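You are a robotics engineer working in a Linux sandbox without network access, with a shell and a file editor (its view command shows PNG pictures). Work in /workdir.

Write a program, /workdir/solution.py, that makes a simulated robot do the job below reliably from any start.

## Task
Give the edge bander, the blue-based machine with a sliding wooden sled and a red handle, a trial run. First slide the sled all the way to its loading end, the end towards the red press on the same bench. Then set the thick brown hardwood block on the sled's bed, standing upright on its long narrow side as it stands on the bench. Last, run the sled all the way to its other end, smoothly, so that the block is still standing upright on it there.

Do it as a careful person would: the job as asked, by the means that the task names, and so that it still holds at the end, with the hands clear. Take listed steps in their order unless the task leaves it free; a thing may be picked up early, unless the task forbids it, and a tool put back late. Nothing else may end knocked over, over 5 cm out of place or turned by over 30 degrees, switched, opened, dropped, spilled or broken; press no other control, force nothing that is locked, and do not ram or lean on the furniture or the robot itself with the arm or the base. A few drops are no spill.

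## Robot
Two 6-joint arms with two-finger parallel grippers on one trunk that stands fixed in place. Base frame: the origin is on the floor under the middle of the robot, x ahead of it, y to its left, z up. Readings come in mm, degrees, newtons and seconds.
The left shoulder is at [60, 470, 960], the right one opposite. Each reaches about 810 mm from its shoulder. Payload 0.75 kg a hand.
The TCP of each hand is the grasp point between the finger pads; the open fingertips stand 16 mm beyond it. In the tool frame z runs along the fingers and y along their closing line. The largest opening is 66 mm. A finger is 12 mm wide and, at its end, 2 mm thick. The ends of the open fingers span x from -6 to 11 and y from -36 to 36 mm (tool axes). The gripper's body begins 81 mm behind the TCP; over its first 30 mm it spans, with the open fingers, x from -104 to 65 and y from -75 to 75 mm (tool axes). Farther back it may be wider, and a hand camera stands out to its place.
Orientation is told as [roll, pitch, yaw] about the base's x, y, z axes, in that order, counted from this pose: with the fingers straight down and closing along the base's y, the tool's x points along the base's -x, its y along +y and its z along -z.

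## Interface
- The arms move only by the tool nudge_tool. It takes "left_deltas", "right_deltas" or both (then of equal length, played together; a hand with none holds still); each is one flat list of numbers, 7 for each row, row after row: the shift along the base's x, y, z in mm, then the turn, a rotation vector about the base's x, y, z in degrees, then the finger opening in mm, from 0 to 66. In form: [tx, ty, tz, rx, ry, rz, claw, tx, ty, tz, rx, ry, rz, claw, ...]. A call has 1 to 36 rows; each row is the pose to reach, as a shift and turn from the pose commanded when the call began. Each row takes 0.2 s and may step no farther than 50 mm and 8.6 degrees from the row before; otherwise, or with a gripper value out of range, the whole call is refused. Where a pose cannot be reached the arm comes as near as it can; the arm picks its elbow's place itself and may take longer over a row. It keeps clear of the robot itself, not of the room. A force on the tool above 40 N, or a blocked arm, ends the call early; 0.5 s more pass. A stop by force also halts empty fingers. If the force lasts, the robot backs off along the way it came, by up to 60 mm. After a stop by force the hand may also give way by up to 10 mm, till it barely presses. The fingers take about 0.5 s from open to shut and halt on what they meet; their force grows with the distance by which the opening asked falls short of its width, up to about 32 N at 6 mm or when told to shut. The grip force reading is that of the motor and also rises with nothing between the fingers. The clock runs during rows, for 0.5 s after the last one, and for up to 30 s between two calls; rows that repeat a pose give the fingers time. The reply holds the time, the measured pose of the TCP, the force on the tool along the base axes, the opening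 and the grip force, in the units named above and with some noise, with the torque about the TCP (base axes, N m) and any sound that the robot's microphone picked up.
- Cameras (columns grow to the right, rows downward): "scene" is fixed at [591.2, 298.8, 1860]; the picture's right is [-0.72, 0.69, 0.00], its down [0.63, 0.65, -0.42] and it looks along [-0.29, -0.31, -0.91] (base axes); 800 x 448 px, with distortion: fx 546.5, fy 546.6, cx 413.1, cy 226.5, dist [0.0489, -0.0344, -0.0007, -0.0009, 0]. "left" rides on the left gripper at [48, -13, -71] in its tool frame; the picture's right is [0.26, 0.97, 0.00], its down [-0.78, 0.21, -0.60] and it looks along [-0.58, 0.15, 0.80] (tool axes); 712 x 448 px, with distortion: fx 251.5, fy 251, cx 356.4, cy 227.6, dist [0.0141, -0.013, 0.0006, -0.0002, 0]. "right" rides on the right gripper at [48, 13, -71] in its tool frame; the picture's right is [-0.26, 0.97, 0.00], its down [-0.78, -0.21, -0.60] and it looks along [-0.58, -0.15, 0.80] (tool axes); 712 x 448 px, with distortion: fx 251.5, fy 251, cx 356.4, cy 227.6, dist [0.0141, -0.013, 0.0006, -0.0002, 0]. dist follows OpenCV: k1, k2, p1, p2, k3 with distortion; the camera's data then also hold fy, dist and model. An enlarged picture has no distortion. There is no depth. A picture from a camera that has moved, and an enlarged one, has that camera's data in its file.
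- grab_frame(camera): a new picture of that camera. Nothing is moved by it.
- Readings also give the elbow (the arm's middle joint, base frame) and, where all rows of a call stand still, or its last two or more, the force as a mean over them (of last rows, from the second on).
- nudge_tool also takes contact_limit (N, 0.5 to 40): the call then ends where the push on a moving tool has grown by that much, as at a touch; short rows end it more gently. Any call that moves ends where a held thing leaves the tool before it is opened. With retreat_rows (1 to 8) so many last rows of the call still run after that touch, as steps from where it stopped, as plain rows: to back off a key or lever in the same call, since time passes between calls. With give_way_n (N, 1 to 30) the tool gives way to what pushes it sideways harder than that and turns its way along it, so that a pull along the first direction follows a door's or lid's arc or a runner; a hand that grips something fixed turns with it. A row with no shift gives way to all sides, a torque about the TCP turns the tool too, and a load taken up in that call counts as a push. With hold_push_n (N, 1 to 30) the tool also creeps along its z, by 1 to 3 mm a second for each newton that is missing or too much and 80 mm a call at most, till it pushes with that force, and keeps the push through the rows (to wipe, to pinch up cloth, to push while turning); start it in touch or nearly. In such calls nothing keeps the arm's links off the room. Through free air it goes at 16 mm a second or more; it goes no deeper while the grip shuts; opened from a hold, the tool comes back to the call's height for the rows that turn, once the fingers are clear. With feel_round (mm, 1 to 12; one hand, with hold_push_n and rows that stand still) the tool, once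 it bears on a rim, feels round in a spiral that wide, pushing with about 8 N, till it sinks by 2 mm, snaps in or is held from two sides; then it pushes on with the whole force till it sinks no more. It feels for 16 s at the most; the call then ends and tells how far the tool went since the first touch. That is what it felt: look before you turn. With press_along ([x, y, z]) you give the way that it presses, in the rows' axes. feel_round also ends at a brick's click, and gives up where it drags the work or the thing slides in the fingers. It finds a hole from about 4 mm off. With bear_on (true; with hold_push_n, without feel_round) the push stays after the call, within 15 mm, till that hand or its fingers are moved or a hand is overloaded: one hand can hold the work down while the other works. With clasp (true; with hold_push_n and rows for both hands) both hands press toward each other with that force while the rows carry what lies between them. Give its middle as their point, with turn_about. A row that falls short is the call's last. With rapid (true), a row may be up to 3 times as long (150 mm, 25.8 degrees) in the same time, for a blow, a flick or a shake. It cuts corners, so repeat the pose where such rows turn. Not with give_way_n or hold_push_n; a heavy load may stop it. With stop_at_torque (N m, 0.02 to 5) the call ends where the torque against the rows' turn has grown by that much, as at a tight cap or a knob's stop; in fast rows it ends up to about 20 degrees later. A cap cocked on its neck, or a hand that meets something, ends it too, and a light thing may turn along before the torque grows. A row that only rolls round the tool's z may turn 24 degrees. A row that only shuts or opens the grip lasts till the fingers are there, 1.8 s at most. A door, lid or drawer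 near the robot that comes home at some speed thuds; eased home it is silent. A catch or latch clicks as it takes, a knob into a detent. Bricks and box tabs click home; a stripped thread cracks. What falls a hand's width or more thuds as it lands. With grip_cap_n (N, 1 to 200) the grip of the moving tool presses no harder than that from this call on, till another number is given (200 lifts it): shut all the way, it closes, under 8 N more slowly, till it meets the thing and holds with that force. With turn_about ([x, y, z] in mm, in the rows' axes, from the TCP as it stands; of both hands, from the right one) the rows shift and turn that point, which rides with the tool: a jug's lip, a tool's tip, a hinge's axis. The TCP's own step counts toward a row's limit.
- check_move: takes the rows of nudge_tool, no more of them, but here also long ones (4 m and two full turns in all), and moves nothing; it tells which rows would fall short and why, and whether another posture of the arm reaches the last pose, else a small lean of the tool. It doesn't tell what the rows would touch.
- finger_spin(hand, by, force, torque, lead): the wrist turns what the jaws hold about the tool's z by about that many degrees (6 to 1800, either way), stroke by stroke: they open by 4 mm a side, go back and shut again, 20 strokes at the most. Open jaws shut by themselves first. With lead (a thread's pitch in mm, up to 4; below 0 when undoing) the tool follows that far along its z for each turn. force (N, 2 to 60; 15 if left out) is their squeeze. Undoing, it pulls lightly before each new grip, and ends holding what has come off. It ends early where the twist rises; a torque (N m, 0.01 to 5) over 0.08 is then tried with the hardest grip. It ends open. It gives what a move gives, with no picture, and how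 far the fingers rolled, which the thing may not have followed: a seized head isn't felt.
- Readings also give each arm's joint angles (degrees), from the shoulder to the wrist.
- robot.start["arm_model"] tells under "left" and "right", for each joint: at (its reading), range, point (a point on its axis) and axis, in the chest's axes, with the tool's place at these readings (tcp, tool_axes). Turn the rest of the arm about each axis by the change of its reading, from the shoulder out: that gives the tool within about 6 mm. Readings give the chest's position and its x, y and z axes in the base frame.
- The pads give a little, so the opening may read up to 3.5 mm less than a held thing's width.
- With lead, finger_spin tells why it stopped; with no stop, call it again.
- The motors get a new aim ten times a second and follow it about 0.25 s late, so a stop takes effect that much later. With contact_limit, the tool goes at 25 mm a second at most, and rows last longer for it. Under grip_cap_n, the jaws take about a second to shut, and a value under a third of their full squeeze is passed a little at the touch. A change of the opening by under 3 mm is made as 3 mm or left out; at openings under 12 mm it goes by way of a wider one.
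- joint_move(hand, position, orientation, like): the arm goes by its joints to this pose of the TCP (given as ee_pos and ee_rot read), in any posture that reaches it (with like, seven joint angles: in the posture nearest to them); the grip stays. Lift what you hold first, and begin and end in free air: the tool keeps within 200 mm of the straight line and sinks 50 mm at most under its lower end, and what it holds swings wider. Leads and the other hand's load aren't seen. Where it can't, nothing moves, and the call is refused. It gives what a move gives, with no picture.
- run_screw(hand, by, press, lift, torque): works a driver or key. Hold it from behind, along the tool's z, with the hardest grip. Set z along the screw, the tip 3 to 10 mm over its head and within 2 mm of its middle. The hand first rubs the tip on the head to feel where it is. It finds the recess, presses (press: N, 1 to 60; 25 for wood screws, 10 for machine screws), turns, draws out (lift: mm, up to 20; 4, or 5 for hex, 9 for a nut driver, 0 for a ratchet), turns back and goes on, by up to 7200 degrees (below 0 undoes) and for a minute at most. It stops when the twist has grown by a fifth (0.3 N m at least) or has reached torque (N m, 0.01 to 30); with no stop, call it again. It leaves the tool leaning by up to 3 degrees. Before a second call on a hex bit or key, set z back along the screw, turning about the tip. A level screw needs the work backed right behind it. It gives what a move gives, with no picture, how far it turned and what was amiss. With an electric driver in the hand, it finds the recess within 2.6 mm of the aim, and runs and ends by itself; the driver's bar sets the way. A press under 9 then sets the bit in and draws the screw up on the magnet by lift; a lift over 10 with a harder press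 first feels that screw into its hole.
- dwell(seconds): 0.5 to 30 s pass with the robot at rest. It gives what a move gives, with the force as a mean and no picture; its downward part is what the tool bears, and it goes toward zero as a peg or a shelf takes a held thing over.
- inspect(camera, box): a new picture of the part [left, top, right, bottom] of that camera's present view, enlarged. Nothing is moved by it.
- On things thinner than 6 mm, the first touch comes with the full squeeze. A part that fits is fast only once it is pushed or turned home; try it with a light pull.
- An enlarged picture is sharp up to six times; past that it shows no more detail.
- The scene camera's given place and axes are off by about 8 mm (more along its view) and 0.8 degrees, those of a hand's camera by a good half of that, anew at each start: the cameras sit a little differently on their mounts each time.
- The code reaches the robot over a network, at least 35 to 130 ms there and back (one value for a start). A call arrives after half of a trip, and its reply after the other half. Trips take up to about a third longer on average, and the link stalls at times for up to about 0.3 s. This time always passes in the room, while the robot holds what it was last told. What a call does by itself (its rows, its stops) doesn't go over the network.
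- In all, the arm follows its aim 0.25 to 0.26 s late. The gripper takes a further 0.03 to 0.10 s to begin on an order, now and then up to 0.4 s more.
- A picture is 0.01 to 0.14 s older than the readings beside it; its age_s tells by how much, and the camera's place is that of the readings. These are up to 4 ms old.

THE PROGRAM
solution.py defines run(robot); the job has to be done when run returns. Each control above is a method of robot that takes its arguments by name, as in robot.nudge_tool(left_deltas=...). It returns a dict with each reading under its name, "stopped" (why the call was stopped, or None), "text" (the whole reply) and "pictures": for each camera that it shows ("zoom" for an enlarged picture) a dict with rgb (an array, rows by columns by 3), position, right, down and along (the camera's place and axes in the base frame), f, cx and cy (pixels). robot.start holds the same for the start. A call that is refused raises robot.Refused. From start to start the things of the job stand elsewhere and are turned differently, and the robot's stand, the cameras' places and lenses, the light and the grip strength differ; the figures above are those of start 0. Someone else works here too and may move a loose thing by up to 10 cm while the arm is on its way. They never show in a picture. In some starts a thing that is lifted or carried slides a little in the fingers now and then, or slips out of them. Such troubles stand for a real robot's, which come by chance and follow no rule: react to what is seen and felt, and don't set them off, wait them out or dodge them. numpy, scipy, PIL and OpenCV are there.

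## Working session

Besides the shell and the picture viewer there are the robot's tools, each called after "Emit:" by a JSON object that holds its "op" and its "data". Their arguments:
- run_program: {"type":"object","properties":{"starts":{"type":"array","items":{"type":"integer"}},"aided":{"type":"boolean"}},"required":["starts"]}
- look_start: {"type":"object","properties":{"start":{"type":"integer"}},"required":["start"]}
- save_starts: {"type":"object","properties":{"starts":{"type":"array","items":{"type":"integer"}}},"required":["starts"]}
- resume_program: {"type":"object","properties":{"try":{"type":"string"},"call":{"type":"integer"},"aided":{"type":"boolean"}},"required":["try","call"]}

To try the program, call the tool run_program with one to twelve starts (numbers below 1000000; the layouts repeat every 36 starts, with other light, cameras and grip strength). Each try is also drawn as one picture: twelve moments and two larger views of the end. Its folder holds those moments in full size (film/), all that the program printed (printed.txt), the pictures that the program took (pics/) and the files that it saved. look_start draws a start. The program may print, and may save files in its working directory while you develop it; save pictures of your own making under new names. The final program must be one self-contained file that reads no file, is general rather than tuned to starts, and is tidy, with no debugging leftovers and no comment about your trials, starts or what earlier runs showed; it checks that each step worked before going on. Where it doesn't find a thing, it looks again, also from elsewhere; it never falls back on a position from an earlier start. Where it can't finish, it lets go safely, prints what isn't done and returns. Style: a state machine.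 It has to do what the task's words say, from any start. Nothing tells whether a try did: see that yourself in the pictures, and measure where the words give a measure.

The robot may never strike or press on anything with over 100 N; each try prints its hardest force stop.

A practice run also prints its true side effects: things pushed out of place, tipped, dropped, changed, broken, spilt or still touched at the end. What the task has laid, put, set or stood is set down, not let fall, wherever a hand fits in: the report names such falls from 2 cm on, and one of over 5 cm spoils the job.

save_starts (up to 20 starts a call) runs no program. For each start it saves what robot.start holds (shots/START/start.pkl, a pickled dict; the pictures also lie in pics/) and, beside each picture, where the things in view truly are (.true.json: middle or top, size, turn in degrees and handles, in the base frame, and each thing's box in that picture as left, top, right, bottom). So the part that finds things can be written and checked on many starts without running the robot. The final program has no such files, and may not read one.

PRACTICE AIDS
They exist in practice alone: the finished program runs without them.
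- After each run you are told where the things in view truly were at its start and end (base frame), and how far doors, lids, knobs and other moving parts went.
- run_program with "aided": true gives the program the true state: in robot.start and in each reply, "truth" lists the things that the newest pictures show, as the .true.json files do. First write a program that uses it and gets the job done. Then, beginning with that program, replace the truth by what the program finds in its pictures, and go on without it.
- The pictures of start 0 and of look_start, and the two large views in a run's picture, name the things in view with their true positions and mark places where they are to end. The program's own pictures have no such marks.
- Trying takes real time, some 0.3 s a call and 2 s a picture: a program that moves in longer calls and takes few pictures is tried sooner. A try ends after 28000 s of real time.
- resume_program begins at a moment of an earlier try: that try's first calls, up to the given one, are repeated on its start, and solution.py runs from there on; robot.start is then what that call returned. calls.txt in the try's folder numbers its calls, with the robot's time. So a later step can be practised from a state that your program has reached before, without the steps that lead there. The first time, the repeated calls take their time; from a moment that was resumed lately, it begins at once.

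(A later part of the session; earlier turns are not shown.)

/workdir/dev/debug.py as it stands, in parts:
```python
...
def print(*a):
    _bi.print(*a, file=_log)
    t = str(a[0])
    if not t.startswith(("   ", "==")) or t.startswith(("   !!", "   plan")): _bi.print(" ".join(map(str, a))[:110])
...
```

Emit:
{"op": "run_program", "data": {"starts": [135,129,108,132,125,11,139,140,141,142,143,144], "aided": true}}

```text
start 135: the program ran to its end; ended at 106 s after 54 calls; force stops 0; side effects: bander sled was not taken as far as it goes; picture: runs/011_start135/film.png
truly, at the start (base frame, mm): bander sled middle [546.0, -177.0, 909.0], slid to 120.0 (shut 0.0, open 280.0); hardwood block middle [484.0, 183.0, 892.0], turned 177.0 degrees; bander sled bed top [574.0, -183.0, 910.0], turned -90.0 degrees; teak moulding piece middle [434.0, -670.0, 864.0], turned -90.0 degrees
truly, at the end (base frame, mm): bander sled middle [546.0, -57.0, 909.0], slid to 0.3 (shut 0.0, open 280.0); hardwood block middle [547.0, -45.0, 953.0], turned 98.0 degrees; bander sled bed top [574.0, -63.0, 910.0], turned -90.0 degrees; press heater switch middle [522.0, 455.0, 915.0], turned to -24.0 degrees (shut -24.0, open 24.0); teak moulding piece middle [434.0, -670.0, 864.0], turned -90.0 degrees; glue heat dial middle [672.0, -445.0, 950.0], turned to -0.0 degrees (shut 0.0, open 120.0); bander heater switch middle [672.0, -368.0, 955.0], turned to -24.0 degrees (shut -24.0, open 24.0)
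truly, parts that move: bander sled slides from 0 (shut) to 280 (open) mm: 120 at the start, -0 to 120.4 on the way, 0.3 at the end; glue heat dial turns from 0 (shut) to 120 (open) degrees: -0 at the start, -0 to -0 on the way, -0 at the end; bander heater switch turns from -24 (shut) to 24 (open) degrees: -24 at the start, -24 to -24 on the way, -24 at the end; glue roller turns from 0 (shut) to 360 (open) degrees: -0 at the start, -0 to -0 on the way, -0 at the end; glue roller arm slides from 0 (shut) to 30 (open) mm: -0 at the start, -0 to -0 on the way, -0 at the end; press heater switch turns from -24 (shut) to 24 (open) degrees: -24 at the start, -24 to -24 on the way, -24 at the end; press platen slides from 0 (shut) to 60 (open) mm: 0 at the start, 0 to 0 on the way, 0 at the end; press wheel turns from 0 (shut) to 1080 (open) degrees: 0 at the start, 0 to 0 on the way, 0 at the end
   plan a=177 lean 60 tgt [106.   18.   36.5] gate [106.   18.   96.5] g[15.  18.5]
   plan None
Not done: the block does not stand on the sled's bed; the sled has not been run to its other end with the bloc

start 129: the program ran to its end; ended at 163 s after 85 calls; force stops 0; side effects: none; picture: runs/011_start129/film.png
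truly, at the start (base frame, mm): bander sled middle [546.0, -126.0, 909.0], slid to 120.0 (shut 0.0, open 280.0); hardwood block middle [426.0, 357.0, 892.0], turned -59.0 degrees; bander sled bed top [574.0, -133.0, 910.0], turned -90.0 degrees; teak moulding piece middle [434.0, -620.0, 864.0], turned -90.0 degrees; disc sander start button middle [545.0, -1067.0, 926.0], slid to -0.0 (shut 0.0, open 4.0)
truly, at the end (base frame, mm): bander sled middle [546.0, -286.0, 909.0], slid to 280.0 (shut 0.0, open 280.0); hardwood block middle [549.0, -273.0, 953.0], turned -82.0 degrees; bander sled bed top [574.0, -293.0, 910.0], turned -90.0 degrees; press heater switch middle [522.0, 505.0, 915.0], turned to -24.0 degrees (shut -24.0, open 24.0); teak moulding piece middle [434.0, -620.0, 864.0], turned -90.0 degrees; glue brush middle [404.0, 720.0, 858.0], turned -90.0 degrees; glue heat dial middle [672.0, -395.0, 950.0], turned to -0.0 degrees (shut 0.0, open 120.0)
truly, parts that move: bander sled slides from 0 (shut) to 280 (open) mm: 120 at the start, -0 to 280 on the way, 280 at the end; disc sander start button slides from 0 (shut) to 4 (open) mm: -0 at the start, -0 to -0 on the way, -0 at the end; glue heat dial turns from 0 (shut) to 120 (open) degrees: -0 at the start, -0 to -0 on the way, -0 at the end; bander heater switch turns from -24 (shut) to 24 (open) degrees: -24 at the start, -24 to -24 on the way, -24 at the end; glue roller turns from 0 (shut) to 360 (open) degrees: -0 at the start, -0 to -0 on the way, -0 at the end; glue roller arm slides from 0 (shut) to 30 (open) mm: -0 at the start, -0 to -0 on the way, -0 at the end; press heater switch turns from -24 (shut) to 24 (open) degrees: -24 at the start, -24 to -24 on the way, -24 at the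 end; press platen slides from 0 (shut) to 60 (open) mm: 0 at the start, 0 to 0 on the way, 0 at the end
   plan a=120 lean 55 tgt [106.   18.   36.5] gate [ 20. 290.  19.] g[15.   8.5]
Done.

start 108: the program ran to its end; ended at 207 s after 84 calls; force stops 4, the hardest at 42 N; side effects: bander sled was not taken as far as it goes; picture: runs/011_start108/film.png
truly, at the start (base frame, mm): bander sled middle [496.0, -77.0, 909.0], slid to 120.0 (shut 0.0, open 280.0); hardwood block middle [315.0, 347.0, 892.0], turned 91.0 degrees; bander sled bed top [524.0, -83.0, 910.0], turned -90.0 degrees; glue roller middle [600.0, -112.0, 936.0], turned to -0.0 degrees (shut 0.0, open 360.0); glue roller arm middle [622.0, -112.0, 967.0], slid to -0.0 (shut 0.0, open 30.0); bander heater switch middle [622.0, -268.0, 955.0], turned to -24.0 degrees (shut -24.0, open 24.0); glue heat dial middle [622.0, -345.0, 950.0], turned to -0.0 degrees (shut 0.0, open 120.0); plywood core middle [463.0, 380.0, 859.0], turned -90.0 degrees
truly, at the end (base frame, mm): bander sled middle [496.0, -138.0, 909.0], slid to 181.9 (shut 0.0, open 280.0); hardwood block middle [518.0, 68.0, 943.0], turned 91.0 degrees; bander sled bed top [524.0, -145.0, 910.0], turned -90.0 degrees; teak moulding piece middle [384.0, -570.0, 864.0], turned -90.0 degrees; press heater switch middle [472.0, 555.0, 915.0], turned to -24.0 degrees (shut -24.0, open 24.0); plywood core middle [482.0, 377.0, 859.0], turned -91.0 degrees; glue heat dial middle [622.0, -345.0, 950.0], turned to -0.0 degrees (shut 0.0, open 120.0); bander heater switch middle [622.0, -268.0, 955.0], turned to -24.0 degrees (shut -24.0, open 24.0)
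truly, parts that move: bander sled slides from 0 (shut) to 280 (open) mm: 120 at the start, -0 to 181.9 on the way, 181.9 at the end; glue roller turns from 0 (shut) to 360 (open) degrees: -0 at the start, -0 to -0 on the way, -0 at the end; glue roller arm slides from 0 (shut) to 30 (open) mm: -0 at the start, -0 to -0 on the way, -0 at the end; bander heater switch turns from -24 (shut) to 24 (open) degrees: -24 at the start, -24 to -24 on the way, -24 at the end; glue heat dial turns from 0 (shut) to 120 (open) degrees: -0 at the start, -0 to -0 on the way, -0 at the end; press heater switch turns from -24 (shut) to 24 (open) degrees: -24 at the start, -24 to -24 on the way, -24 at the end; press wheel turns from 0 (shut) to 1080 (open) degrees: 0 at the start, 0 to 0 on the way, 0 at the end; press platen slides from 0 (shut) to 60 (open) mm: 0 at the start, 0 to 0 on the way, 0 at the end
   !! t=31 stopped in row 3 (right hand): the force on the tool passed its limit at 40 N (the readings are fro
   plan a=91 lean 45 tgt [106.   10.   36.5] gate [ 20.  290.   19.5] g[15.   8.5]
   !! t=93 stopped in row 9 (left hand): the force on the tool passed its limit at 42 N (the readings are from
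   !! t=103 stopped in row 11 (left hand): the force on the tool passed its limit at 42 N (the readings are fr
   !! t=119 stopped in row 1 (left hand): the force on the tool passed its limit at 40 N (the readings are fro
   plan a=90 lean 45 tgt [106.   10.   36.5] gate [ 20.  290.   20.6] g[15.   8.5]
   plan None
Not done: the block does not stand on the sled's bed; the sled has not been run to its other end with the bloc

start 132: the program ran to its end; ended at 143 s after 72 calls; force stops 0; side effects: none; picture: runs/011_start132/film.png
truly, at the start (base frame, mm): bander sled middle [496.0, -126.0, 909.0], slid to 120.0 (shut 0.0, open 280.0); hardwood block middle [515.0, 278.0, 892.0], turned 58.0 degrees; bander sled bed top [524.0, -133.0, 910.0], turned -90.0 degrees; teak moulding piece middle [384.0, -620.0, 864.0], turned -90.0 degrees; glue roller middle [600.0, -162.0, 936.0], turned to -0.0 degrees (shut 0.0, open 360.0); glue roller arm middle [622.0, -162.0, 967.0], slid to -0.0 (shut 0.0, open 30.0)
truly, at the end (base frame, mm): bander sled middle [496.0, -286.0, 909.0], slid to 280.0 (shut 0.0, open 280.0); hardwood block middle [500.0, -275.0, 953.0], turned -85.0 degrees; bander sled bed top [524.0, -293.0, 910.0], turned -90.0 degrees; press heater switch middle [472.0, 505.0, 915.0], turned to -24.0 degrees (shut -24.0, open 24.0); teak moulding piece middle [384.0, -620.0, 864.0], turned -90.0 degrees; glue heat dial middle [622.0, -395.0, 950.0], turned to -0.0 degrees (shut 0.0, open 120.0); bander heater switch middle [622.0, -318.0, 955.0], turned to -24.0 degrees (shut -24.0, open 24.0); glue brush middle [354.0, 720.0, 858.0], turned -90.0 degrees
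truly, parts that move: bander sled slides from 0 (shut) to 280 (open) mm: 120 at the start, -0 to 280 on the way, 280 at the end; glue roller turns from 0 (shut) to 360 (open) degrees: -0 at the start, -0 to -0 on the way, -0 at the end; glue roller arm slides from 0 (shut) to 30 (open) mm: -0 at the start, -0 to -0 on the way, -0 at the end; glue heat dial turns from 0 (shut) to 120 (open) degrees: -0 at the start, -0 to -0 on the way, -0 at the end; bander heater switch turns from -24 (shut) to 24 (open) degrees: -24 at the start, -24 to -24 on the way, -24 at the end; press heater switch turns from -24 (shut) to 24 (open) degrees: -24 at the start, -24 to -24 on the way, -24 at the end; press wheel turns from 0 (shut) to 1080 (open) degrees: 0 at the start, 0 to 0 on the way, 0 at the end; press platen slides from 0 (shut) to 60 (open) mm: 0 at the start, 0 to 0 on the way, 0 at the end
   plan a=238 lean 35 tgt [106.   18.   36.5] gate [122.1 290.   15.5] g[15.   8.5]
Done.

start 125: the program ran to its end; ended at 164 s after 78 calls; force stops 0; side effects: none; picture: runs/011_start125/film.png
truly, at the start (base frame, mm): bander sled middle [496.0, -76.0, 909.0], slid to 120.0 (shut 0.0, open 280.0); hardwood block middle [412.0, 398.0, 892.0], turned 86.0 degrees; bander sled bed top [524.0, -83.0, 910.0], turned -90.0 degrees; teak moulding piece middle [384.0, -570.0, 864.0], turned -90.0 degrees; glue roller middle [600.0, -112.0, 936.0], turned to -0.0 degrees (shut 0.0, open 360.0); glue roller arm middle [622.0, -112.0, 967.0], slid to -0.0 (shut 0.0, open 30.0)
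truly, at the end (base frame, mm): bander sled middle [496.0, -236.0, 909.0], slid to 280.0 (shut 0.0, open 280.0); hardwood block middle [499.0, -231.0, 953.0], turned -92.0 degrees; teak moulding piece middle [384.0, -570.0, 864.0], turned -90.0 degrees; press heater switch middle [472.0, 555.0, 915.0], turned to -24.0 degrees (shut -24.0, open 24.0); glue heat dial middle [622.0, -345.0, 950.0], turned to -0.0 degrees (shut 0.0, open 120.0); bander heater switch middle [622.0, -268.0, 955.0], turned to -24.0 degrees (shut -24.0, open 24.0)
truly, parts that move: bander sled slides from 0 (shut) to 280 (open) mm: 120 at the start, -0 to 280 on the way, 280 at the end; glue roller turns from 0 (shut) to 360 (open) degrees: -0 at the start, -0 to -0 on the way, -0 at the end; glue roller arm slides from 0 (shut) to 30 (open) mm: -0 at the start, -0 to -0 on the way, -0 at the end; glue heat dial turns from 0 (shut) to 120 (open) degrees: -0 at the start, -0 to -0 on the way, -0 at the end; bander heater switch turns from -24 (shut) to 24 (open) degrees: -24 at the start, -24 to -24 on the way, -24 at the end; press heater switch turns from -24 (shut) to 24 (open) degrees: -24 at the start, -24 to -24 on the way, -24 at the end; press platen slides from 0 (shut) to 60 (open) mm: 0 at the start, 0 to 0 on the way, 0 at the end; press wheel turns from 0 (shut) to 1080 (open) degrees: 0 at the start, 0 to 0 on the way, 0 at the end
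   plan a=268 lean 40 tgt [106.   10.   36.5] gate [ 20.  290.   12.5] g[15.   8.5]
Done.

start 11: the program ran to its end; ended at 197 s after 107 calls; force stops 0; side effects: none; picture: runs/011_start11/film.png
truly, at the start (base frame, mm): bander sled middle [546.0, -127.0, 909.0], slid to 120.0 (shut 0.0, open 280.0); hardwood block middle [495.0, 227.0, 892.0], turned 24.0 degrees; bander sled bed top [574.0, -133.0, 910.0], turned -90.0 degrees; glue roller middle [650.0, -162.0, 936.0], turned to -0.0 degrees (shut 0.0, open 360.0); glue roller arm middle [672.0, -162.0, 967.0], slid to -0.0 (shut 0.0, open 30.0); bander heater switch middle [672.0, -318.0, 955.0], turned to -24.0 degrees (shut -24.0, open 24.0); glue heat dial middle [672.0, -395.0, 950.0], turned to -0.0 degrees (shut 0.0, open 120.0)
truly, at the end (base frame, mm): bander sled middle [546.0, -287.0, 909.0], slid to 280.0 (shut 0.0, open 280.0); hardwood block middle [547.0, -276.0, 953.0], turned 97.0 degrees; bander sled bed top [574.0, -293.0, 910.0], turned -90.0 degrees; press heater switch middle [522.0, 505.0, 915.0], turned to -24.0 degrees (shut -24.0, open 24.0); teak moulding piece middle [434.0, -620.0, 864.0], turned -90.0 degrees; glue brush middle [404.0, 720.0, 858.0], turned -90.0 degrees; glue heat dial middle [672.0, -395.0, 950.0], turned to -0.0 degrees (shut 0.0, open 120.0)
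truly, parts that move: bander sled slides from 0 (shut) to 280 (open) mm: 120 at the start, -0 to 280 on the way, 280 at the end; glue roller turns from 0 (shut) to 360 (open) degrees: -0 at the start, -0 to -0 on the way, -0 at the end; glue roller arm slides from 0 (shut) to 30 (open) mm: -0 at the start, -0 to -0 on the way, -0 at the end; bander heater switch turns from -24 (shut) to 24 (open) degrees: -24 at the start, -24 to -24 on the way, -24 at the end; glue heat dial turns from 0 (shut) to 120 (open) degrees: -0 at the start, -0 to -0 on the way, -0 at the end; press heater switch turns from -24 (shut) to 24 (open) degrees: -24 at the start, -24 to -24 on the way, -24 at the end; press platen slides from 0 (shut) to 60 (open) mm: 0 at the start, 0 to 0 on the way, 0 at the end; press wheel turns from 0 (shut) to 1080 (open) degrees: 0 at the start, 0 to 0 on the way, 0 at the end
   plan a=203 lean 0 tgt [-15.  285.  -23.5] gate [-15.  285.   20.5] g[15.  22.5]
   plan a=92 lean 55 tgt [106.   18.   36.5] gate [ 20.  290.   16.4] g[15.   8.5]
Done.

start 139: the program ran to its end; ended at 145 s after 74 calls; force stops 0; side effects: none; picture: runs/011_start139/film.png
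truly, at the start (base frame, mm): bander sled middle [496.0, -77.0, 909.0], slid to 120.0 (shut 0.0, open 280.0); hardwood block middle [446.0, 298.0, 892.0], turned -14.0 degrees; bander sled bed top [524.0, -83.0, 910.0], turned -90.0 degrees; teak moulding piece middle [384.0, -570.0, 864.0], turned -90.0 degrees; glue roller middle [600.0, -112.0, 936.0], turned to -0.0 degrees (shut 0.0, open 360.0); glue roller arm middle [622.0, -112.0, 967.0], slid to -0.0 (shut 0.0, open 30.0)
truly, at the end (base frame, mm): bander sled middle [496.0, -237.0, 909.0], slid to 280.0 (shut 0.0, open 280.0); hardwood block middle [497.0, -228.0, 953.0], turned -90.0 degrees; bander sled bed top [524.0, -243.0, 910.0], turned -90.0 degrees; teak moulding piece middle [384.0, -570.0, 864.0], turned -90.0 degrees; press heater switch middle [472.0, 555.0, 915.0], turned to -24.0 degrees (shut -24.0, open 24.0); glue heat dial middle [622.0, -345.0, 950.0], turned to -0.0 degrees (shut 0.0, open 120.0); bander heater switch middle [622.0, -268.0, 955.0], turned to -24.0 degrees (shut -24.0, open 24.0)
truly, parts that move: bander sled slides from 0 (shut) to 280 (open) mm: 120 at the start, -0 to 280 on the way, 280 at the end; glue roller turns from 0 (shut) to 360 (open) degrees: -0 at the start, -0 to -0 on the way, -0 at the end; glue roller arm slides from 0 (shut) to 30 (open) mm: -0 at the start, -0 to -0 on the way, -0 at the end; glue heat dial turns from 0 (shut) to 120 (open) degrees: -0 at the start, -0 to -0 on the way, -0 at the end; bander heater switch turns from -24 (shut) to 24 (open) degrees: -24 at the start, -24 to -24 on the way, -24 at the end; press heater switch turns from -24 (shut) to 24 (open) degrees: -24 at the start, -24 to -24 on the way, -24 at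 the end; press platen slides from 0 (shut) to 60 (open) mm: 0 at the start, 0 to 0 on the way, 0 at the end; press wheel turns from 0 (shut) to 1080 (open) degrees: 0 at the start, 0 to 0 on the way, 0 at the end
   plan a=166 lean 40 tgt [106.   10.   36.5] gate [ 20.  290.   15.9] g[15.   8.5]
Done.

start 140: the program ran to its end; ended at 137 s after 73 calls; force stops 0; side effects: bander sled was not taken as far as it goes; picture: runs/011_start140/film.png
truly, at the start (base frame, mm): bander sled middle [446.0, -177.0, 909.0], slid to 120.0 (shut 0.0, open 280.0); hardwood block middle [351.0, 284.0, 892.0], turned 34.0 degrees; bander sled bed top [474.0, -183.0, 910.0], turned -90.0 degrees; glue roller middle [550.0, -212.0, 936.0], turned to -0.0 degrees (shut 0.0, open 360.0); glue roller arm middle [572.0, -212.0, 967.0], slid to -0.0 (shut 0.0, open 30.0); bander heater switch middle [572.0, -368.0, 955.0], turned to -24.0 degrees (shut -24.0, open 24.0); glue heat dial middle [572.0, -445.0, 950.0], turned to -0.0 degrees (shut 0.0, open 120.0); plywood core middle [514.0, 236.0, 859.0], turned -90.0 degrees
truly, at the end (base frame, mm): bander sled middle [446.0, -255.0, 909.0], slid to 198.6 (shut 0.0, open 280.0); hardwood block middle [445.0, -32.0, 943.0], turned -95.0 degrees; bander sled bed top [474.0, -262.0, 910.0], turned -90.0 degrees; glue roller middle [550.0, -212.0, 936.0], turned to -0.0 degrees (shut 0.0, open 360.0); glue roller arm middle [572.0, -212.0, 967.0], slid to -0.0 (shut 0.0, open 30.0); plywood core middle [514.0, 236.0, 859.0], turned -90.0 degrees; glue heat dial middle [572.0, -445.0, 950.0], turned to -0.0 degrees (shut 0.0, open 120.0); bander heater switch middle [572.0, -368.0, 955.0], turned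 to -24.0 degrees (shut -24.0, open 24.0); teak veneer panel middle [684.0, 236.0, 852.0], turned -90.0 degrees; teak moulding piece middle [334.0, -670.0, 864.0], turned -90.0 degrees
truly, parts that move: bander sled slides from 0 (shut) to 280 (open) mm: 120 at the start, -0 to 198.6 on the way, 198.6 at the end; glue roller turns from 0 (shut) to 360 (open) degrees: -0 at the start, -0 to -0 on the way, -0 at the end; glue roller arm slides from 0 (shut) to 30 (open) mm: -0 at the start, -0 to -0 on the way, -0 at the end; bander heater switch turns from -24 (shut) to 24 (open) degrees: -24 at the start, -24 to -24 on the way, -24 at the end; glue heat dial turns from 0 (shut) to 120 (open) degrees: -0 at the start, -0 to -0 on the way, -0 at the end; press heater switch turns from -24 (shut) to 24 (open) degrees: -24 at the start, -24 to -24 on the way, -24 at the end; press wheel turns from 0 (shut) to 1080 (open) degrees: 0 at the start, 0 to 0 on the way, 0 at the end; press platen slides from 0 (shut) to 60 (open) mm: 0 at the start, 0 to 0 on the way, 0 at the end
   plan a=213 lean 45 tgt [106.   10.   36.5] gate [ 20.  290.   19.8] g[15.   8.5]
Not done: the block does not stand on the sled's bed; the sled has not been run to its other end with the bloc

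start 141: the program ran to its end; ended at 144 s after 71 calls; force stops 0; side effects: none; picture: runs/011_start141/film.png
truly, at the start (base frame, mm): bander sled middle [496.0, -177.0, 909.0], slid to 120.0 (shut 0.0, open 280.0); hardwood block middle [355.0, 222.0, 892.0], turned 155.0 degrees; bander sled bed top [524.0, -183.0, 910.0], turned -90.0 degrees; glue roller middle [600.0, -212.0, 936.0], turned to -0.0 degrees (shut 0.0, open 360.0); glue roller arm middle [622.0, -212.0, 967.0], slid to -0.0 (shut 0.0, open 30.0); bander heater switch middle [622.0, -368.0, 955.0], turned to -24.0 degrees (shut -24.0, open 24.0); glue heat dial middle [622.0, -445.0, 950.0], turned to -0.0 degrees (shut 0.0, open 120.0)
truly, at the end (base frame, mm): bander sled middle [496.0, -337.0, 909.0], slid to 280.0 (shut 0.0, open 280.0); hardwood block middle [492.0, -327.0, 953.0], turned 98.0 degrees; bander sled bed top [524.0, -343.0, 910.0], turned -90.0 degrees; press heater switch middle [472.0, 455.0, 915.0], turned to -24.0 degrees (shut -24.0, open 24.0); teak moulding piece middle [384.0, -670.0, 864.0], turned -90.0 degrees; glue heat dial middle [622.0, -445.0, 950.0], turned to -0.0 degrees (shut 0.0, open 120.0); bander heater switch middle [622.0, -368.0, 955.0], turned to -24.0 degrees (shut -24.0, open 24.0); glue roller middle [600.0, -212.0, 936.0], turned to -0.0 degrees (shut 0.0, open 360.0); press platen middle [604.0, 670.0, 970.0], slid to 0.0 (shut 0.0, open 60.0); glue roller arm middle [622.0, -212.0, 967.0], slid to -0.0 (shut 0.0, open 30.0)
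truly, parts that move: bander sled slides from 0 (shut) to 280 (open) mm: 120 at the start, -0 to 280 on the way, 280 at the end; glue roller turns from 0 (shut) to 360 (open) degrees: -0 at the start, -0 to -0 on the way, -0 at the end; glue roller arm slides from 0 (shut) to 30 (open) mm: -0 at the start, -0 to -0 on the way, -0 at the end; bander heater switch turns from -24 (shut) to 24 (open) degrees: -24 at the start, -24 to -24 on the way, -24 at the end; glue heat dial turns from 0 (shut) to 120 (open) degrees: -0 at the start, -0 to -0 on the way, -0 at the end; press heater switch turns from -24 (shut) to 24 (open) degrees: -24 at the start, -24 to -24 on the way, -24 at the end; press platen slides from 0 (shut) to 60 (open) mm: 0 at the start, 0 to 0 on the way, 0 at the end; press wheel turns from 0 (shut) to 1080 (open) degrees: 0 at the start, 0 to 0 on the way, 0 at the end
   plan a=155 lean 55 tgt [106.   18.   36.5] gate [106.   18.   96.5] g[15.   8.5]
Done.

start 142: the program ran to its end; ended at 150 s after 76 calls; force stops 0; side effects: none; picture: runs/011_start142/film.png
truly, at the start (base frame, mm): bander sled middle [496.0, -176.0, 909.0], slid to 120.0 (shut 0.0, open 280.0); hardwood block middle [405.0, 206.0, 892.0], turned -148.0 degrees; bander sled bed top [524.0, -183.0, 910.0], turned -90.0 degrees; bander heater switch middle [622.0, -368.0, 955.0], turned to -24.0 degrees (shut -24.0, open 24.0); glue roller middle [600.0, -212.0, 936.0], turned to -0.0 degrees (shut 0.0, open 360.0); glue roller arm middle [622.0, -212.0, 967.0], slid to -0.0 (shut 0.0, open 30.0); glue heat dial middle [622.0, -445.0, 950.0], turned to -0.0 degrees (shut 0.0, open 120.0); teak moulding piece middle [384.0, -670.0, 864.0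], turned -90.0 degrees
truly, at the end (base frame, mm): bander sled middle [496.0, -336.0, 909.0], slid to 280.0 (shut 0.0, open 280.0); hardwood block middle [498.0, -327.0, 953.0], turned -83.0 degrees; bander sled bed top [524.0, -343.0, 910.0], turned -90.0 degrees; press heater switch middle [472.0, 455.0, 915.0], turned to -24.0 degrees (shut -24.0, open 24.0); teak moulding piece middle [384.0, -670.0, 864.0], turned -90.0 degrees; glue brush middle [354.0, 670.0, 858.0], turned -90.0 degrees; glue heat dial middle [622.0, -445.0, 950.0], turned to -0.0 degrees (shut 0.0, open 120.0); bander heater switch middle [622.0, -368.0, 955.0], turned to -24.0 degrees (shut -24.0, open 24.0); press platen middle [604.0, 670.0, 970.0], slid to 0.0 (shut 0.0, open 60.0); glue roller middle [600.0, -212.0, 936.0], turned to -0.0 degrees (shut 0.0, open 360.0); glue roller arm middle [622.0, -212.0, 967.0], slid to -0.0 (shut 0.0, open 30.0)
truly, parts that move: bander sled slides from 0 (shut) to 280 (open) mm: 120 at the start, -0 to 280 on the way, 280 at the end; bander heater switch turns from -24 (shut) to 24 (open) degrees: -24 at the start, -24 to -24 on the way, -24 at the end; glue roller turns from 0 (shut) to 360 (open) degrees: -0 at the start, -0 to -0 on the way, -0 at the end; glue roller arm slides from 0 (shut) to 30 (open) mm: -0 at the start, -0 to -0 on the way, -0 at the end; glue heat dial turns from 0 (shut) to 120 (open) degrees: -0 at the start, -0 to -0 on the way, -0 at the end; press heater switch turns from -24 (shut) to 24 (open) degrees: -24 at the start, -24 to -24 on the way, -24 at the end; press platen slides from 0 (shut) to 60 (open) mm: 0 at the start, 0 to 0 on the way, 0 at the end; press wheel turns from 0 (shut) to 1080 (open)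 degrees: 0 at the start, 0 to 0 on the way, 0 at the end
   plan a=32 lean 55 tgt [106.   18.   36.5] gate [106.   18.   96.5] g[15.   8.5]
Done.

start 143: the program ran to its end; ended at 154 s after 75 calls; force stops 0; side effects: none; picture: runs/011_start143/film.png
truly, at the start (base frame, mm): bander sled middle [496.0, -127.0, 909.0], slid to 120.0 (shut 0.0, open 280.0); hardwood block middle [365.0, 327.0, 892.0], turned 63.0 degrees; bander sled bed top [524.0, -133.0, 910.0], turned -90.0 degrees; glue roller middle [600.0, -162.0, 936.0], turned to -0.0 degrees (shut 0.0, open 360.0); glue roller arm middle [622.0, -162.0, 967.0], slid to -0.0 (shut 0.0, open 30.0); bander heater switch middle [622.0, -318.0, 955.0], turned to -24.0 degrees (shut -24.0, open 24.0); plywood core middle [492.0, 330.0, 859.0], turned -90.0 degrees; glue heat dial middle [622.0, -395.0, 950.0], turned to -0.0 degrees (shut 0.0, open 120.0)
truly, at the end (base frame, mm): bander sled middle [496.0, -287.0, 909.0], slid to 280.0 (shut 0.0, open 280.0); hardwood block middle [496.0, -280.0, 953.0], turned 95.0 degrees; press heater switch middle [472.0, 505.0, 915.0], turned to -24.0 degrees (shut -24.0, open 24.0); teak moulding piece middle [384.0, -620.0, 864.0], turned -90.0 degrees; plywood core middle [492.0, 330.0, 859.0], turned -90.0 degrees; glue heat dial middle [622.0, -395.0, 950.0], turned to -0.0 degrees (shut 0.0, open 120.0); bander heater switch middle [622.0, -318.0, 955.0], turned to -24.0 degrees (shut -24.0, open 24.0); glue brush middle [354.0, 720.0, 858.0], turned -90.0 degrees
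truly, parts that move: bander sled slides from 0 (shut) to 280 (open) mm: 120 at the start, -0 to 280 on the way, 280 at the end; glue roller turns from 0 (shut) to 360 (open) degrees: -0 at the start, -0 to -0 on the way, -0 at the end; glue roller arm slides from 0 (shut) to 30 (open) mm: -0 at the start, -0 to -0 on the way, -0 at the end; bander heater switch turns from -24 (shut) to 24 (open) degrees: -24 at the start, -24 to -24 on the way, -24 at the end; glue heat dial turns from 0 (shut) to 120 (open) degrees: -0 at the start, -0 to -0 on the way, -0 at the end; press heater switch turns from -24 (shut) to 24 (open) degrees: -24 at the start, -24 to -24 on the way, -24 at the end; press wheel turns from 0 (shut) to 1080 (open) degrees: 0 at the start, 0 to 0 on the way, 0 at the end; press platen slides from 0 (shut) to 60 (open) mm: 0 at the start, 0 to 0 on the way, 0 at the end
   plan a=65 lean 45 tgt [106.   18.   36.5] gate [ 20.  290.   15.9] g[15.   8.5]
Done.

start 144: the program ran to its end; ended at 151 s after 53 calls; force stops 1, the hardest at 40 N; side effects: vice block tipped; bander sled was not taken as far as it goes; picture: runs/011_start144/film.png
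truly, at the start (base frame, mm): bander sled middle [496.0, -77.0, 909.0], slid to 120.0 (shut 0.0, open 280.0); hardwood block middle [315.0, 347.0, 892.0], turned 91.0 degrees; bander sled bed top [524.0, -83.0, 910.0], turned -90.0 degrees; teak moulding piece middle [384.0, -570.0, 864.0], turned -90.0 degrees; plywood core middle [463.0, 380.0, 859.0], turned -90.0 degrees; glue roller middle [600.0, -112.0, 936.0], turned to -0.0 degrees (shut 0.0, open 360.0); glue roller arm middle [622.0, -112.0, 967.0], slid to -0.0 (shut 0.0, open 30.0)
truly, at the end (base frame, mm): bander sled middle [496.0, 43.0, 909.0], slid to 0.0 (shut 0.0, open 280.0); hardwood block middle [374.0, 337.0, 880.0], turned 89.0 degrees; bander sled bed top [524.0, 37.0, 910.0], turned -90.0 degrees; press heater switch middle [472.0, 555.0, 915.0], turned to -24.0 degrees (shut -24.0, open 24.0); teak moulding piece middle [384.0, -570.0, 864.0], turned -90.0 degrees; plywood core middle [464.0, 380.0, 859.0], turned -90.0 degrees; glue heat dial middle [622.0, -345.0, 950.0], turned to -0.0 degrees (shut 0.0, open 120.0); bander heater switch middle [622.0, -268.0, 955.0], turned to -24.0 degrees (shut -24.0, open 24.0)
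truly, parts that move: bander sled slides from 0 (shut) to 280 (open) mm: 120 at the start, -0 to 120.1 on the way, 0 at the end; glue roller turns from 0 (shut) to 360 (open) degrees: -0 at the start, -0 to -0 on the way, -0 at the end; glue roller arm slides from 0 (shut) to 30 (open) mm: -0 at the start, -0 to -0 on the way, -0 at the end; bander heater switch turns from -24 (shut) to 24 (open) degrees: -24 at the start, -24 to -24 on the way, -24 at the end; press heater switch turns from -24 (shut) to 24 (open) degrees: -24 at the start, -24 to -24 on the way, -24 at the end; press platen slides from 0 (shut) to 60 (open) mm: 0 at the start, 0 to 0 on the way, 0 at the end; press wheel turns from 0 (shut) to 1080 (open) degrees: 0 at the start, 0 to 0 on the way, 0 at the end; glue heat dial turns from 0 (shut) to 120 (open) degrees: -0 at the start, -0 to -0 on the way, -0 at the end
   !! t=33 stopped in row 4 (right hand): the force on the tool passed its limit at 40 N (the readings are fro
   plan a=91 lean 45 tgt [106.   10.   36.5] gate [ 20.  290.   18.3] g[15.   8.5]
   !! t=75 stopped in row 6 (left hand): the held thing left the tool; the commanded pose is now the measured 
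Not done: the block does not stand on the sled's bed; the sled has not been run to its other end with the bloc
```

```bash
cd /workdir && python3 dev/carry.py runs/011* | cut -c1-700
```

```text
011_start108  |FIND B(315,347,892|91|0) |APPR d6q98 |ALIG d10q99 d2q93 |GRIP |CARR (h0,t1,dz-49) (h0,t1,dz-47) (h64,t3,dz-49) (h98,t56,dz-40) |LINE <T38 t56 <T38 t56 |SET_ <T38 t56 <T38 t56 !!.... <T36 t51 <T36 t51 !!.... <T34 t45 <T34 t45.. <T32 t39 <T32 t39 |RELE !! |FIND B(518,68,943|91|0) |APPR d6q35 d5q39 d1q36 d1q36 |FIND |APPR |GIVE
011_start11  |FIND B(495,227,892|24|0) |APPR d7q98 |ALIG d6q97 |GRIP |CARR (h32,t2,dz2) (h48,t3,dz2) (h54,t2,dz1) |LINE |SET_............. |RELE |FIND B(431,271,892|92|0) |APPR d7q93 |ALIG d3q00 |GRIP |CARR (h36,t2,dz8) (h46,t2,dz8) (h48,t1,dz8) (h134,t1,dz8) (h130,t1,dz7) |LINE <T72 t1 S66 q73>. |SET_ <T72 t1 S67 q76>........ <T2 t1 S-0 q84> |RELE |CHEC <T0 t0 S-6 q92>
011_start125  |FIND B(412,398,892|86|0) |APPR d5q84 |ALIG d4q97 |GRIP |CARR (h38,t3,dz3) (h48,t3,dz3) (h50,t1,dz5) (h48,t3,dz-3) (h120,t2,dz-2) (h126,t5,dz0) |LINE <T66 t5 S64 q75> |SET_ <T66 t5 S64 q75>............ <T2 t3 S0 q84> |RELE |CHEC <T0 t0 S-0 q87>
011_start129  |FIND B(426,357,892|-59|0) |APPR d1q00 |ALIG d19q95 d1q97 |GRIP |CARR (h40,t3,dz13) (h64,t2,dz16) (h128,t1,dz16) (h138,t1,dz16) (h140,t0,dz15) |LINE <T80 t0 S76 q83>. |SET_ <T54 t2 S50 q80>...... <T12 t1 S9 q83>..... <T4 t1 S0 q84> |RELE |CHEC <T0 t0 S-5 q93>
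011_start132  |FIND B(515,278,892|58|0) |APPR d5q96 |ALIG d4q94 |GRIP |CARR (h26,t4,dz6) (h46,t4,dz6) (h52,t0,dz4) (h64,t1,dz1) (h114,t2,dz1) (h128,t1,dz0) (h140,t4,dz3) |LINE <T80 t4 S80 q76> |SET_ <T80 t4 S79 q75>.... <T2 t4 S0 q85> |RELE |CHEC <T0 t0 S-0 q96>
011_start135  |FIND B(484,183,892|177|0) |APPR d9q00 |ALIG d12q89 d0q86 |GRIP |CARR (h68,t1,dz-33) (h86,t1,dz-33) (h88,t1,dz-44) |LINE <T28 t1 S27 q81>. |SET_ <T40 t1 S38 q81>.... <T0 t1 S-4 q82> |RELE |CHEC <T0 t0 S-4 q85> |FIND B(547,-45,953|98|0) |APPR |GIVE
011_start139  |FIND B(446,298,892|-14|0) |APPR d11q99 |ALIG d5q98 |GRIP |CARR (h36,t1,dz6) (h46,t1,dz7) (h58,t1,dz2) (h122,t1,dz3) (h126,t3,dz2) |LINE <T66 t3 S61 q75> |SET_ <T66 t3 S62 q74>......... <T2 t3 S-3 q88> |RELE |CHEC <T0 t0 S-3 q97>
011_start140  |FIND B(351,284,892|34|0) |APPR d10q99 |ALIG d10q00 d2q98 |GRIP |CARR (h0,t0,dz-34) (h0,t0,dz-44) (h0,t3,dz-51) (h64,t5,dz-52) (h84,t29,dz-55) |LINE <T24 t29 <T24 t29 |SET_ <T24 t29 <T24 t29.. <T-10 t0 <T-10 t0..... <T-10 t0 <T-10 t0.... <T-10 t0 <T-10 t0 |RELE |FIND B(445,-32,943|-95|0) |GIVE
011_start141  |FIND B(355,222,892|155|0) |APPR d3q93 |ALIG d7q97 |GRIP |CARR (h114,t0,dz7) (h124,t0,dz7) (h122,t2,dz1) |LINE <T62 t2 S58 q75> |SET_ <T62 t2 S58 q78>......... <T0 t0 S-5 q87> |RELE |CHEC <T0 t0 S-5 q94>
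011_start142  |FIND B(405,206,892|-148|0) |APPR d8q78 |ALIG d11q83 d1q78 |GRIP |CARR (h110,t2,dz-7) (h126,t3,dz-7) (h124,t8,dz-5) |LINE <T64 t8 S63 q72>. |SET_ <T66 t8 S65 q75>......... <T6 t8 S3 q88> |RELE |CHEC <T0 t0 S-1 q96>
011_start143  |FIND B(365,327,892|63|0) |APPR d11q95 |ALIG d15q91 d1q86 |GRIP |CARR (h38,t2,dz-6) (h36,t3,dz-5) (h120,t3,dz-7) (h120,t6,dz-4) |LINE <T60 t6 S56 q78> |SET_ <T60 t6 S56 q78>.......... <T2 t6 S-2 q85> |RELE |CHEC <T0 t0 S-3 q87>
011_start144  |FIND B(315,347,892|91|0) |APPR d5q94 |ALIG d8q93 d1q98 |GRIP |CARR (h44,t2,dz-3) !!SLIP (h-12,t76,dz-62) |RELE |FIND B(374,337,880|89|76) |GIVE
```

```bash
cd /workdir && for s in 144 140; do echo "#### $s"; sed -n '/== ALIGN/,$p' runs/011_start$s/log.txt | grep -v "find_block\]" | cut -c1-175 | head -36; done
```

```text
#### 144
== ALIGN_FINGERS t=59.0
   t=62.8 L n=13 p=[321.9 386.3 980.2] lag=[-1.4  1.6  5. ] r=[ 0.2  0.7 -1. ] F=[ 0.8 -0.1  5.8] w=66.0 g=0.2 q=[ -12  -11  130   45   77 -119]
   pic 09left TRUE block [315.0, 347.0, 892.0] yaw 91.0 tilt 0 sled [392.0, 40.0, 916.0] s=0.0
   fit block [see_block] q=0.93 sh=0.66 p=[320.7 346.9 894.8] yaw=92.4 tilt=0.0 d=[-0.7  5.2  6.4] eye=[ 2.2  0.8 -0. ]
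   t=65.0 L n=5 p=[319.6 392.6 981.2] lag=[-0.6  2.3  3.1] r=[ 0.   1.  -1.1] F=[ 5.1 -1.6  2.3] w=66.0 g=0.0 q=[ -15  -11  131   47   79 -121]
   pic 10left TRUE block [315.0, 347.0, 892.0] yaw 91.0 tilt 0 sled [392.0, 40.0, 916.0] s=0.0
   fit block [see_block] q=0.98 sh=0.68 p=[321.5 347.5 894.6] yaw=92.5 tilt=0.0 d=[ 0.7  0.6 -0.3] eye=[ 2.2  0.9 -0. ]
   t=68.7 L n=13 p=[321.  363.2 905.4] lag=[-0.4  3.1  5.5] r=[-0.3  0.7 -0.8] F=[2.  1.6 5.9] w=66.0 g=0.0 q=[  -9   -2  139   55   63 -132]
== GRIP_BLOCK t=68.7
   t=70.2 L n=4 p=[320.6 362.5 905.2] lag=[-0.8  2.4  5.3] r=[-0.2  0.7 -0.9] F=[-3.   2.6  6.9] w=39.6 g=28.1 q=[  -9   -2  139   55   63 -132]
== CARRY_BLOCK t=70.2
   t=72.4 L n=8 p=[316.4 362.4 950.2] lag=[-5.   2.3 -5.7] r=[ 0.   2.8 -0.9] F=[  1.8  -0.3 -13.8] w=39.6 g=27.4 q=[  -9   -8  135   50   70 -121]
   held [311.0, 348.0, 936.0] yaw 91.0 tilt 2 dz -3
   !! t=75 stopped in row 6 (left hand): the held thing left the tool; the commanded pose is now the measured one | []
   t=74.7 L n=9 p=[395.8 342.1 952.3] lag=[-25.1   6.8   3.3] r=[-0.1  1.6  0.7] F=[ 1.2 -0.7 -1.1] w=0.0 g=21.1 q=[  -3    4  120   53   68 -120] FAILED
   held [374.0, 337.0, 880.0] yaw 89.0 tilt 76 dz -62
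== RELEASE_BLOCK t=74.7
   t=76.5 L n=4 p=[395.9 342.2 952.4] lag=[0.1 0.1 0.1] r=[-0.  -0.3 -0.1] F=[ 1.6 -1.5  0. ] w=65.7 g=0.1 q=[  -3    4  120   53   68 -120]
   t=79.4 L n=12 p=[ 397.4  376.4 1024.5] lag=[ 0.9 -0.7 -7.8] r=[-0.6  1.  -0.2] F=[-0.1 -1.5 -8. ] w=65.7 g=0.1 q=[ -10   -1  111   48   82 -111]
   held [374.0, 337.0, 880.0] yaw 89.0 tilt 76 dz -134
== FIND_BLOCK t=79.4
   pic 11scene TRUE block [374.0, 337.0, 880.0] yaw 89.0 tilt 76 sled [392.0, 40.0, 916.0] s=0.0
   t=90.5 L n=19 p=[ 323.4  345.2 1065.5] lag=[ 0.4 -0.5  1.2] r=[ 1.2  0.3 -0.4] F=[-7.4  6.1 -7.3] w=65.7 g=0.0 q=[ 29 -19 109  -6  81  27]
   pic 12left TRUE block [374.0, 337.0, 880.0] yaw 89.0 tilt 76 sled [392.0, 40.0, 916.0] s=0.0
   t=100.2 L n=12 p=[ 364.3  230.4 1055.4] lag=[-0.2  1.   1.1] r=[ 1.2  1.  -0.4] F=[-8.7 11.5 -6.6] w=65.7 g=0.0 q=[ 46   6  84 -16  92  94]
   pic 13left TRUE block [374.0, 337.0, 880.0] yaw 89.0 tilt 76 sled [392.0, 40.0, 916.0] s=0.0
   t=110.7 L n=20 p=[ 346.9  479.  1065.2] lag=[-0.9 -1.3  0.9] r=[ 0.2 -0.1 -0.5] F=[-9.  -1.7 -8.3] w=65.7 g=0.1 q=[ -8 -18 108   9  84 -62]
   pic 14left TRUE block [374.0, 337.0, 880.0] yaw 89.0 tilt 76 sled [392.0, 40.0, 916.0] s=0.0
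   t=119.3 L n=14 p=[ 334.4  192.  1054.6] lag=[-0.4  2.1  0.3] r=[ 1.3 -0.1 -0.5] F=[-8.1  9.  -4.8] w=65.7 g=0.0 q=[45 -4 97  1 72 -7]
   pic 15left TRUE block [374.0, 337.0, 880.0] yaw 89.0 tilt 76 sled [392.0, 40.0, 916.0] s=0.0
   t=129.6 L n=18 p=[ 322.7  591.4 1065.5] lag=[-0.1 -2.4  1.2] r=[ 0.8  0.  -0.5] F=[-7.7 -5.4 -7.4] w=65.7 g=0.1 q=[-29 -19 109   7  81 -43]
   pic 16left TRUE block [374.0, 337.0, 880.0] yaw 89.0 tilt 76 sled [392.0, 40.0, 916.0] s=0.0
   t=137.9 L n=11 p=[ 271.1  429.8 1131.8] lag=[ 1.1 -0.2  1.8] r=[ 0.8  0.3 -0.8] F=[-6.2  2.8 -9.9] w=65.7 g=0.1 q=[ 12 -25 101  -1 105  10]
   pic 17scene TRUE block [374.0, 337.0, 880.0] yaw 89.0 tilt 76 sled [392.0, 40.0, 916.0] s=0.0
== GIVE_UP t=137.9
   t=146.8 L n=5 p=[ 271.6  429.6 1133. ] lag=[ 1.6 -0.4  3. ] r=[ 0.8  0.2 -0.9] F=[-3.7  2.  -4.5] w=65.7 g=0.1 q=[ 12 -25 100  -1 105  10]
#### 140
== ALIGN_FINGERS t=51.3
   t=54.7 L n=12 p=[315.2 250.6 981.8] lag=[-1.8  3.4 10.9] r=[-0.4 -0.5 -0.7] F=[ 1.4 -1.3  6.7] w=66.0 g=0.1 q=[ 65   2 115 -44  80 117]
   pic 09left TRUE block [351.0, 284.0, 892.0] yaw 34.0 tilt 0 sled [342.0, -60.0, 916.0] s=0.0
   fit block [see_block] q=1.00 sh=0.55 p=[343.  280.6 883.9] yaw=-143.0 tilt=0.0 d=[-7.2  2.7 -6.1] eye=[ 2.5  0.1 -0. ]
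   t=56.8 L n=5 p=[307.8 253.8 962.3] lag=[-1.1  3.7  1.1] r=[ 1.1 -0.2 -0.5] F=[  6.4 -13.3  -0.7] w=66.0 g=0.0 q=[ 66   2 118 -45  76 121]
   pic 10left TRUE block [351.0, 284.0, 892.0] yaw 34.0 tilt 0 sled [342.0, -60.0, 916.0] s=0.0
   fit block [see_block] q=0.98 sh=0.62 p=[341.6 282.  885.1] yaw=-142.6 tilt=0.0 d=[-1.4  1.4  1.2] eye=[3.3 0.3 0. ]
   t=60.2 L n=12 p=[328.6 271.  902.7] lag=[-2.1  1.8 10.2] r=[-0.1 -0.9 -0.5] F=[-1.4 -3.   6.3] w=66.0 g=0.1 q=[ 61   6 126 -50  62 130]
   t=62.0 L n=6 p=[330.1 272.7 894. ] lag=[-1.7  1.6 10.6] r=[-0.3 -1.  -0.7] F=[-0.7 -1.7  5.7] w=66.0 g=0.1 q=[ 60   8 126 -51  62 130]
== GRIP_BLOCK t=62.0
   t=63.6 L n=4 p=[330.2 272.9 893.5] lag=[-1.6  1.8 10.1] r=[-0.2 -0.9 -0.6] F=[-5.3  6.1  5.4] w=39.6 g=33.1 q=[ 60   8 126 -51  62 130]
== CARRY_BLOCK t=63.6
   t=65.8 L n=8 p=[329.5 275.9 936.1] lag=[-2.3  4.8 -3.3] r=[ 1.4  0.3 -0.6] F=[  0.4   2.4 -12.2] w=40.0 g=32.9 q=[ 60   3 123 -47  69 121]
   held [347.0, 287.0, 893.0] yaw 32.0 tilt 0 dz -34
   t=70.1 L n=18 p=[340.7 264.9 945.7] lag=[-3.   2.8 -0.3] r=[ 0.5  1.2 -0.8] F=[ 7.5 -6.1 -3.4] w=39.7 g=33.0 q=[ 39 -18 142 -23  14  34]
   held [354.0, 261.0, 893.0] yaw -32.0 tilt 0 dz -44
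   t=74.8 L n=18 p=[358.5 245.  952.1] lag=[-3.6  3.3  5.9] r=[-0.4  1.4 -0.6] F=[-12.5   2.   -1. ] w=39.6 g=32.4 q=[  15    2  121   53   61 -103]
   held [351.0, 230.0, 893.0] yaw -94.0 tilt 3 dz -51
   t=77.5 L n=10 p=[ 362.3  247.  1016.3] lag=[ 0.2  5.3 -9.3] r=[ 0.4  3.4 -0.8] F=[  1.7  -0.6 -13.2] w=39.6 g=32.9 q=[ 15  -2 112  47  71 -91]
   held [354.0, 234.0, 956.0] yaw -94.0 tilt 5 dz -52
   t=81.8 L n=18 p=[ 444.3  -33.4 1039.6] lag=[ 3.2  6.7 10.8] r=[-0.5  1.2 -0. ] F=[-19.   22.4  -2.3] w=39.6 g=32.6 q=[ 43  38  47  34  66 -53]
   held [445.0, -24.0, 976.0] yaw -94.0 tilt 29 dz -55
== LINE_UP_BLOCK t=81.8
   pic 11right TRUE block [445.0, -24.0, 976.0] yaw -94.0 tilt 29 sled [342.0, -218.0, 916.0] s=158.3
   fit sled [see_load] q=0.22 sh=0.78 p=[335.  -57.9 914.1] yaw=-0.9 tilt=0.0 d=[0. 0. 0.] eye=[ 5.3 -1.5  8.1]
   pic 12scene TRUE block [445.0, -24.0, 976.0] yaw -94.0 tilt 29 sled [342.0, -218.0, 916.0] s=158.4
   fit sled [see_load] q=0.10 sh=0.94 p=[335.  -57.9 914.1] yaw=-0.9 tilt=0.0 d=[0. 0. 0.] eye=[-0. -0. -0.]
== SET_BLOCK t=81.8
   pic 13right TRUE block [445.0, -24.0, 976.0] yaw -94.0 tilt 29 sled [342.0, -218.0, 916.0] s=158.4
   fit sled [see_load] q=0.20 sh=0.78 p=[335.  -57.9 914.1] yaw=-0.9 tilt=0.0 d=[0. 0. 0.] eye=[ 5.5 -1.4  8. ]
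   pic 14scene TRUE block [445.0, -24.0, 976.0] yaw -95.0 tilt 29 sled [342.0, -219.0, 916.0] s=158.5
   fit sled [see_load] q=0.10 sh=0.94 p=[335.  -57.9 914.1] yaw=-0.9 tilt=0.0 d=[0. 0. 0.] eye=[-0. -0. -0.]
   t=91.9 L n=13 p=[ 449.7  -34.1 1001.6] lag=[ 8.6  6.  41.2] r=[-3.4 -0.3  0.9] F=[14.9 -5.9 27.8] w=39.7 g=33.2 q=[ 43  37  58  39  56 -61] FAILED
   held [448.0, -46.0, 943.0] yaw -94.0 tilt 0 dz -51
   t=93.3 L n=4 p=[ 449.8  -34.2 1001.5] lag=[ 0.1 -0.1  2.9] r=[-0.2 -0.1 -0. ] F=[14.2 -4.3 29.2] w=39.7 g=32.8 q=[ 43  37  58  40  55 -61]
   pic 15right TRUE block [448.0, -46.0, 943.0] yaw -94.0 tilt 0 sled [342.0, -258.0, 916.0] s=197.6
```

```bash
cd /workdir && for s in 140 144 108 135; do echo "## $s"; grep -n "GRIP_BLOCK" runs/011_start$s/log.txt | head -1; sed -n 28,42p runs/011_start$s/calls.txt | cut -c1-70 | tr '\n' ';'; echo; done; sed -n '/== CHECK_LOAD/,$p' runs/011_start135/log.txt | head -8 | cut -c1-200
```

```text
## 140
60:== GRIP_BLOCK t=62.0
28 54.8 s grab_frame;29 56.8 s nudge_tool;30 56.9 s grab_frame;31 60.2 s nudge_tool;32 62.0 s nudge_tool;33 63.6 s nudge_tool;34 65.8 s nudge_tool;35 65.9 s grab_frame;36 70.1 s nudge_tool;37 70.1 s grab_frame;38 74.8 s nudge_tool;39 74.9 s grab_frame;40 77.5 s nudge_tool;41 77.6 s grab_frame;42 81.8 s nudge_tool;
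## 144
59:== GRIP_BLOCK t=68.7
28 65.0 s nudge_tool;29 65.1 s grab_frame;30 68.7 s nudge_tool;31 70.2 s nudge_tool;32 72.4 s nudge_tool;33 72.4 s grab_frame;34 74.7 s nudge_tool;35 74.7 s grab_frame;36 76.5 s nudge_tool;37 79.4 s nudge_tool;38 79.5 s grab_frame;39 79.5 s grab_frame;40 90.5 s nudge_tool;41 90.5 s grab_frame;42 100.2 s nudge_tool;
## 108
64:== GRIP_BLOCK t=70.8
28 64.9 s nudge_tool;29 65.0 s grab_frame;30 67.0 s nudge_tool;31 67.1 s grab_frame;32 70.8 s nudge_tool;33 72.4 s nudge_tool;34 75.1 s nudge_tool;35 75.2 s grab_frame;36 77.6 s nudge_tool;37 77.7 s grab_frame;38 80.3 s nudge_tool;39 80.4 s grab_frame;40 84.6 s nudge_tool;41 84.7 s grab_frame;42 84.8 s grab_frame;
## 135
57:== GRIP_BLOCK t=60.2
28 55.7 s grab_frame;29 60.2 s nudge_tool;30 61.8 s nudge_tool;31 65.2 s nudge_tool;32 65.2 s grab_frame;33 67.0 s nudge_tool;34 67.0 s grab_frame;35 71.8 s nudge_tool;36 71.9 s grab_frame;37 72.0 s grab_frame;38 75.1 s nudge_tool;39 75.2 s grab_frame;40 75.2 s grab_frame;41 78.7 s nudge_tool;42 78.7 s grab_frame;
== CHECK_LOAD t=88.6
   t=93.5 L n=21 p=[ 273.4  430.  1136.9] lag=[3.3 0.  6.9] r=[-1.1  0.2 -0.3] F=[10.1 -2.8  5.4] w=65.5 g=0.1 q=[ 10 -25 100   1 105  10]
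   pic 14right TRUE block [547.0, -45.0, 953.0] yaw 98.0 tilt 0 sled [442.0, -60.0, 916.0] s=0.3
   fit sled [see_load] q=0.94 sh=0.78 p=[440.  -57.9 917.7] yaw=0.2 tilt=0.0 d=[0. 0. 0.] eye=[-0.4  1.4 -0.4]
   fit block [see_load] q=0.85 sh=0.93 p=[551.1 -31.7 948.7] yaw=96.0 tilt=4.0 d=[-1.7 -1.4  0.5] eye=[0. 0. 0.]
== FIND_BLOCK t=93.5
   pic 15scene TRUE block [547.0, -45.0, 953.0] yaw 98.0 tilt 0 sled [442.0, -60.0, 916.0] s=0.3
   fit block [find_block] q=0.80 sh=0.51 p=[789.5 283.6 894.2] yaw=90.2 tilt=0.0 d=[-1.5  0.5 -0. ] eye=[0. 0. 0.]
```

```bash
cd /workdir && cat > solution.py <<'E'
import numpy as np
def run(robot):
    def T(tag,r):
        p=robot.grab_frame(camera="left"); s=robot.grab_frame(camera="scene")
        t=s["truth"]; t=t.get("things",t) if isinstance(t,dict) else t
        b=[x for x in t if x["name"]=="hardwood block"]
        print(tag,r["clock"],r["left_ee_pos"],r["left_width"],r["left_gripper_force"],r["left_contact_force"],r["stopped"],b and (b[0]["centre"],b[0]["tilt"]))
    T("0",robot.start)
    for i in range(9):
        r=robot.nudge_tool(left_deltas=[0,0,5,0,0,0,0, 0,0,12,0,0,0,0]); T("up",r)
        if r["left_width"]<10: break
    for i in range(3):
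        r=robot.dwell(seconds=2); T("dw",r)
E
```

```text
(no output)
```

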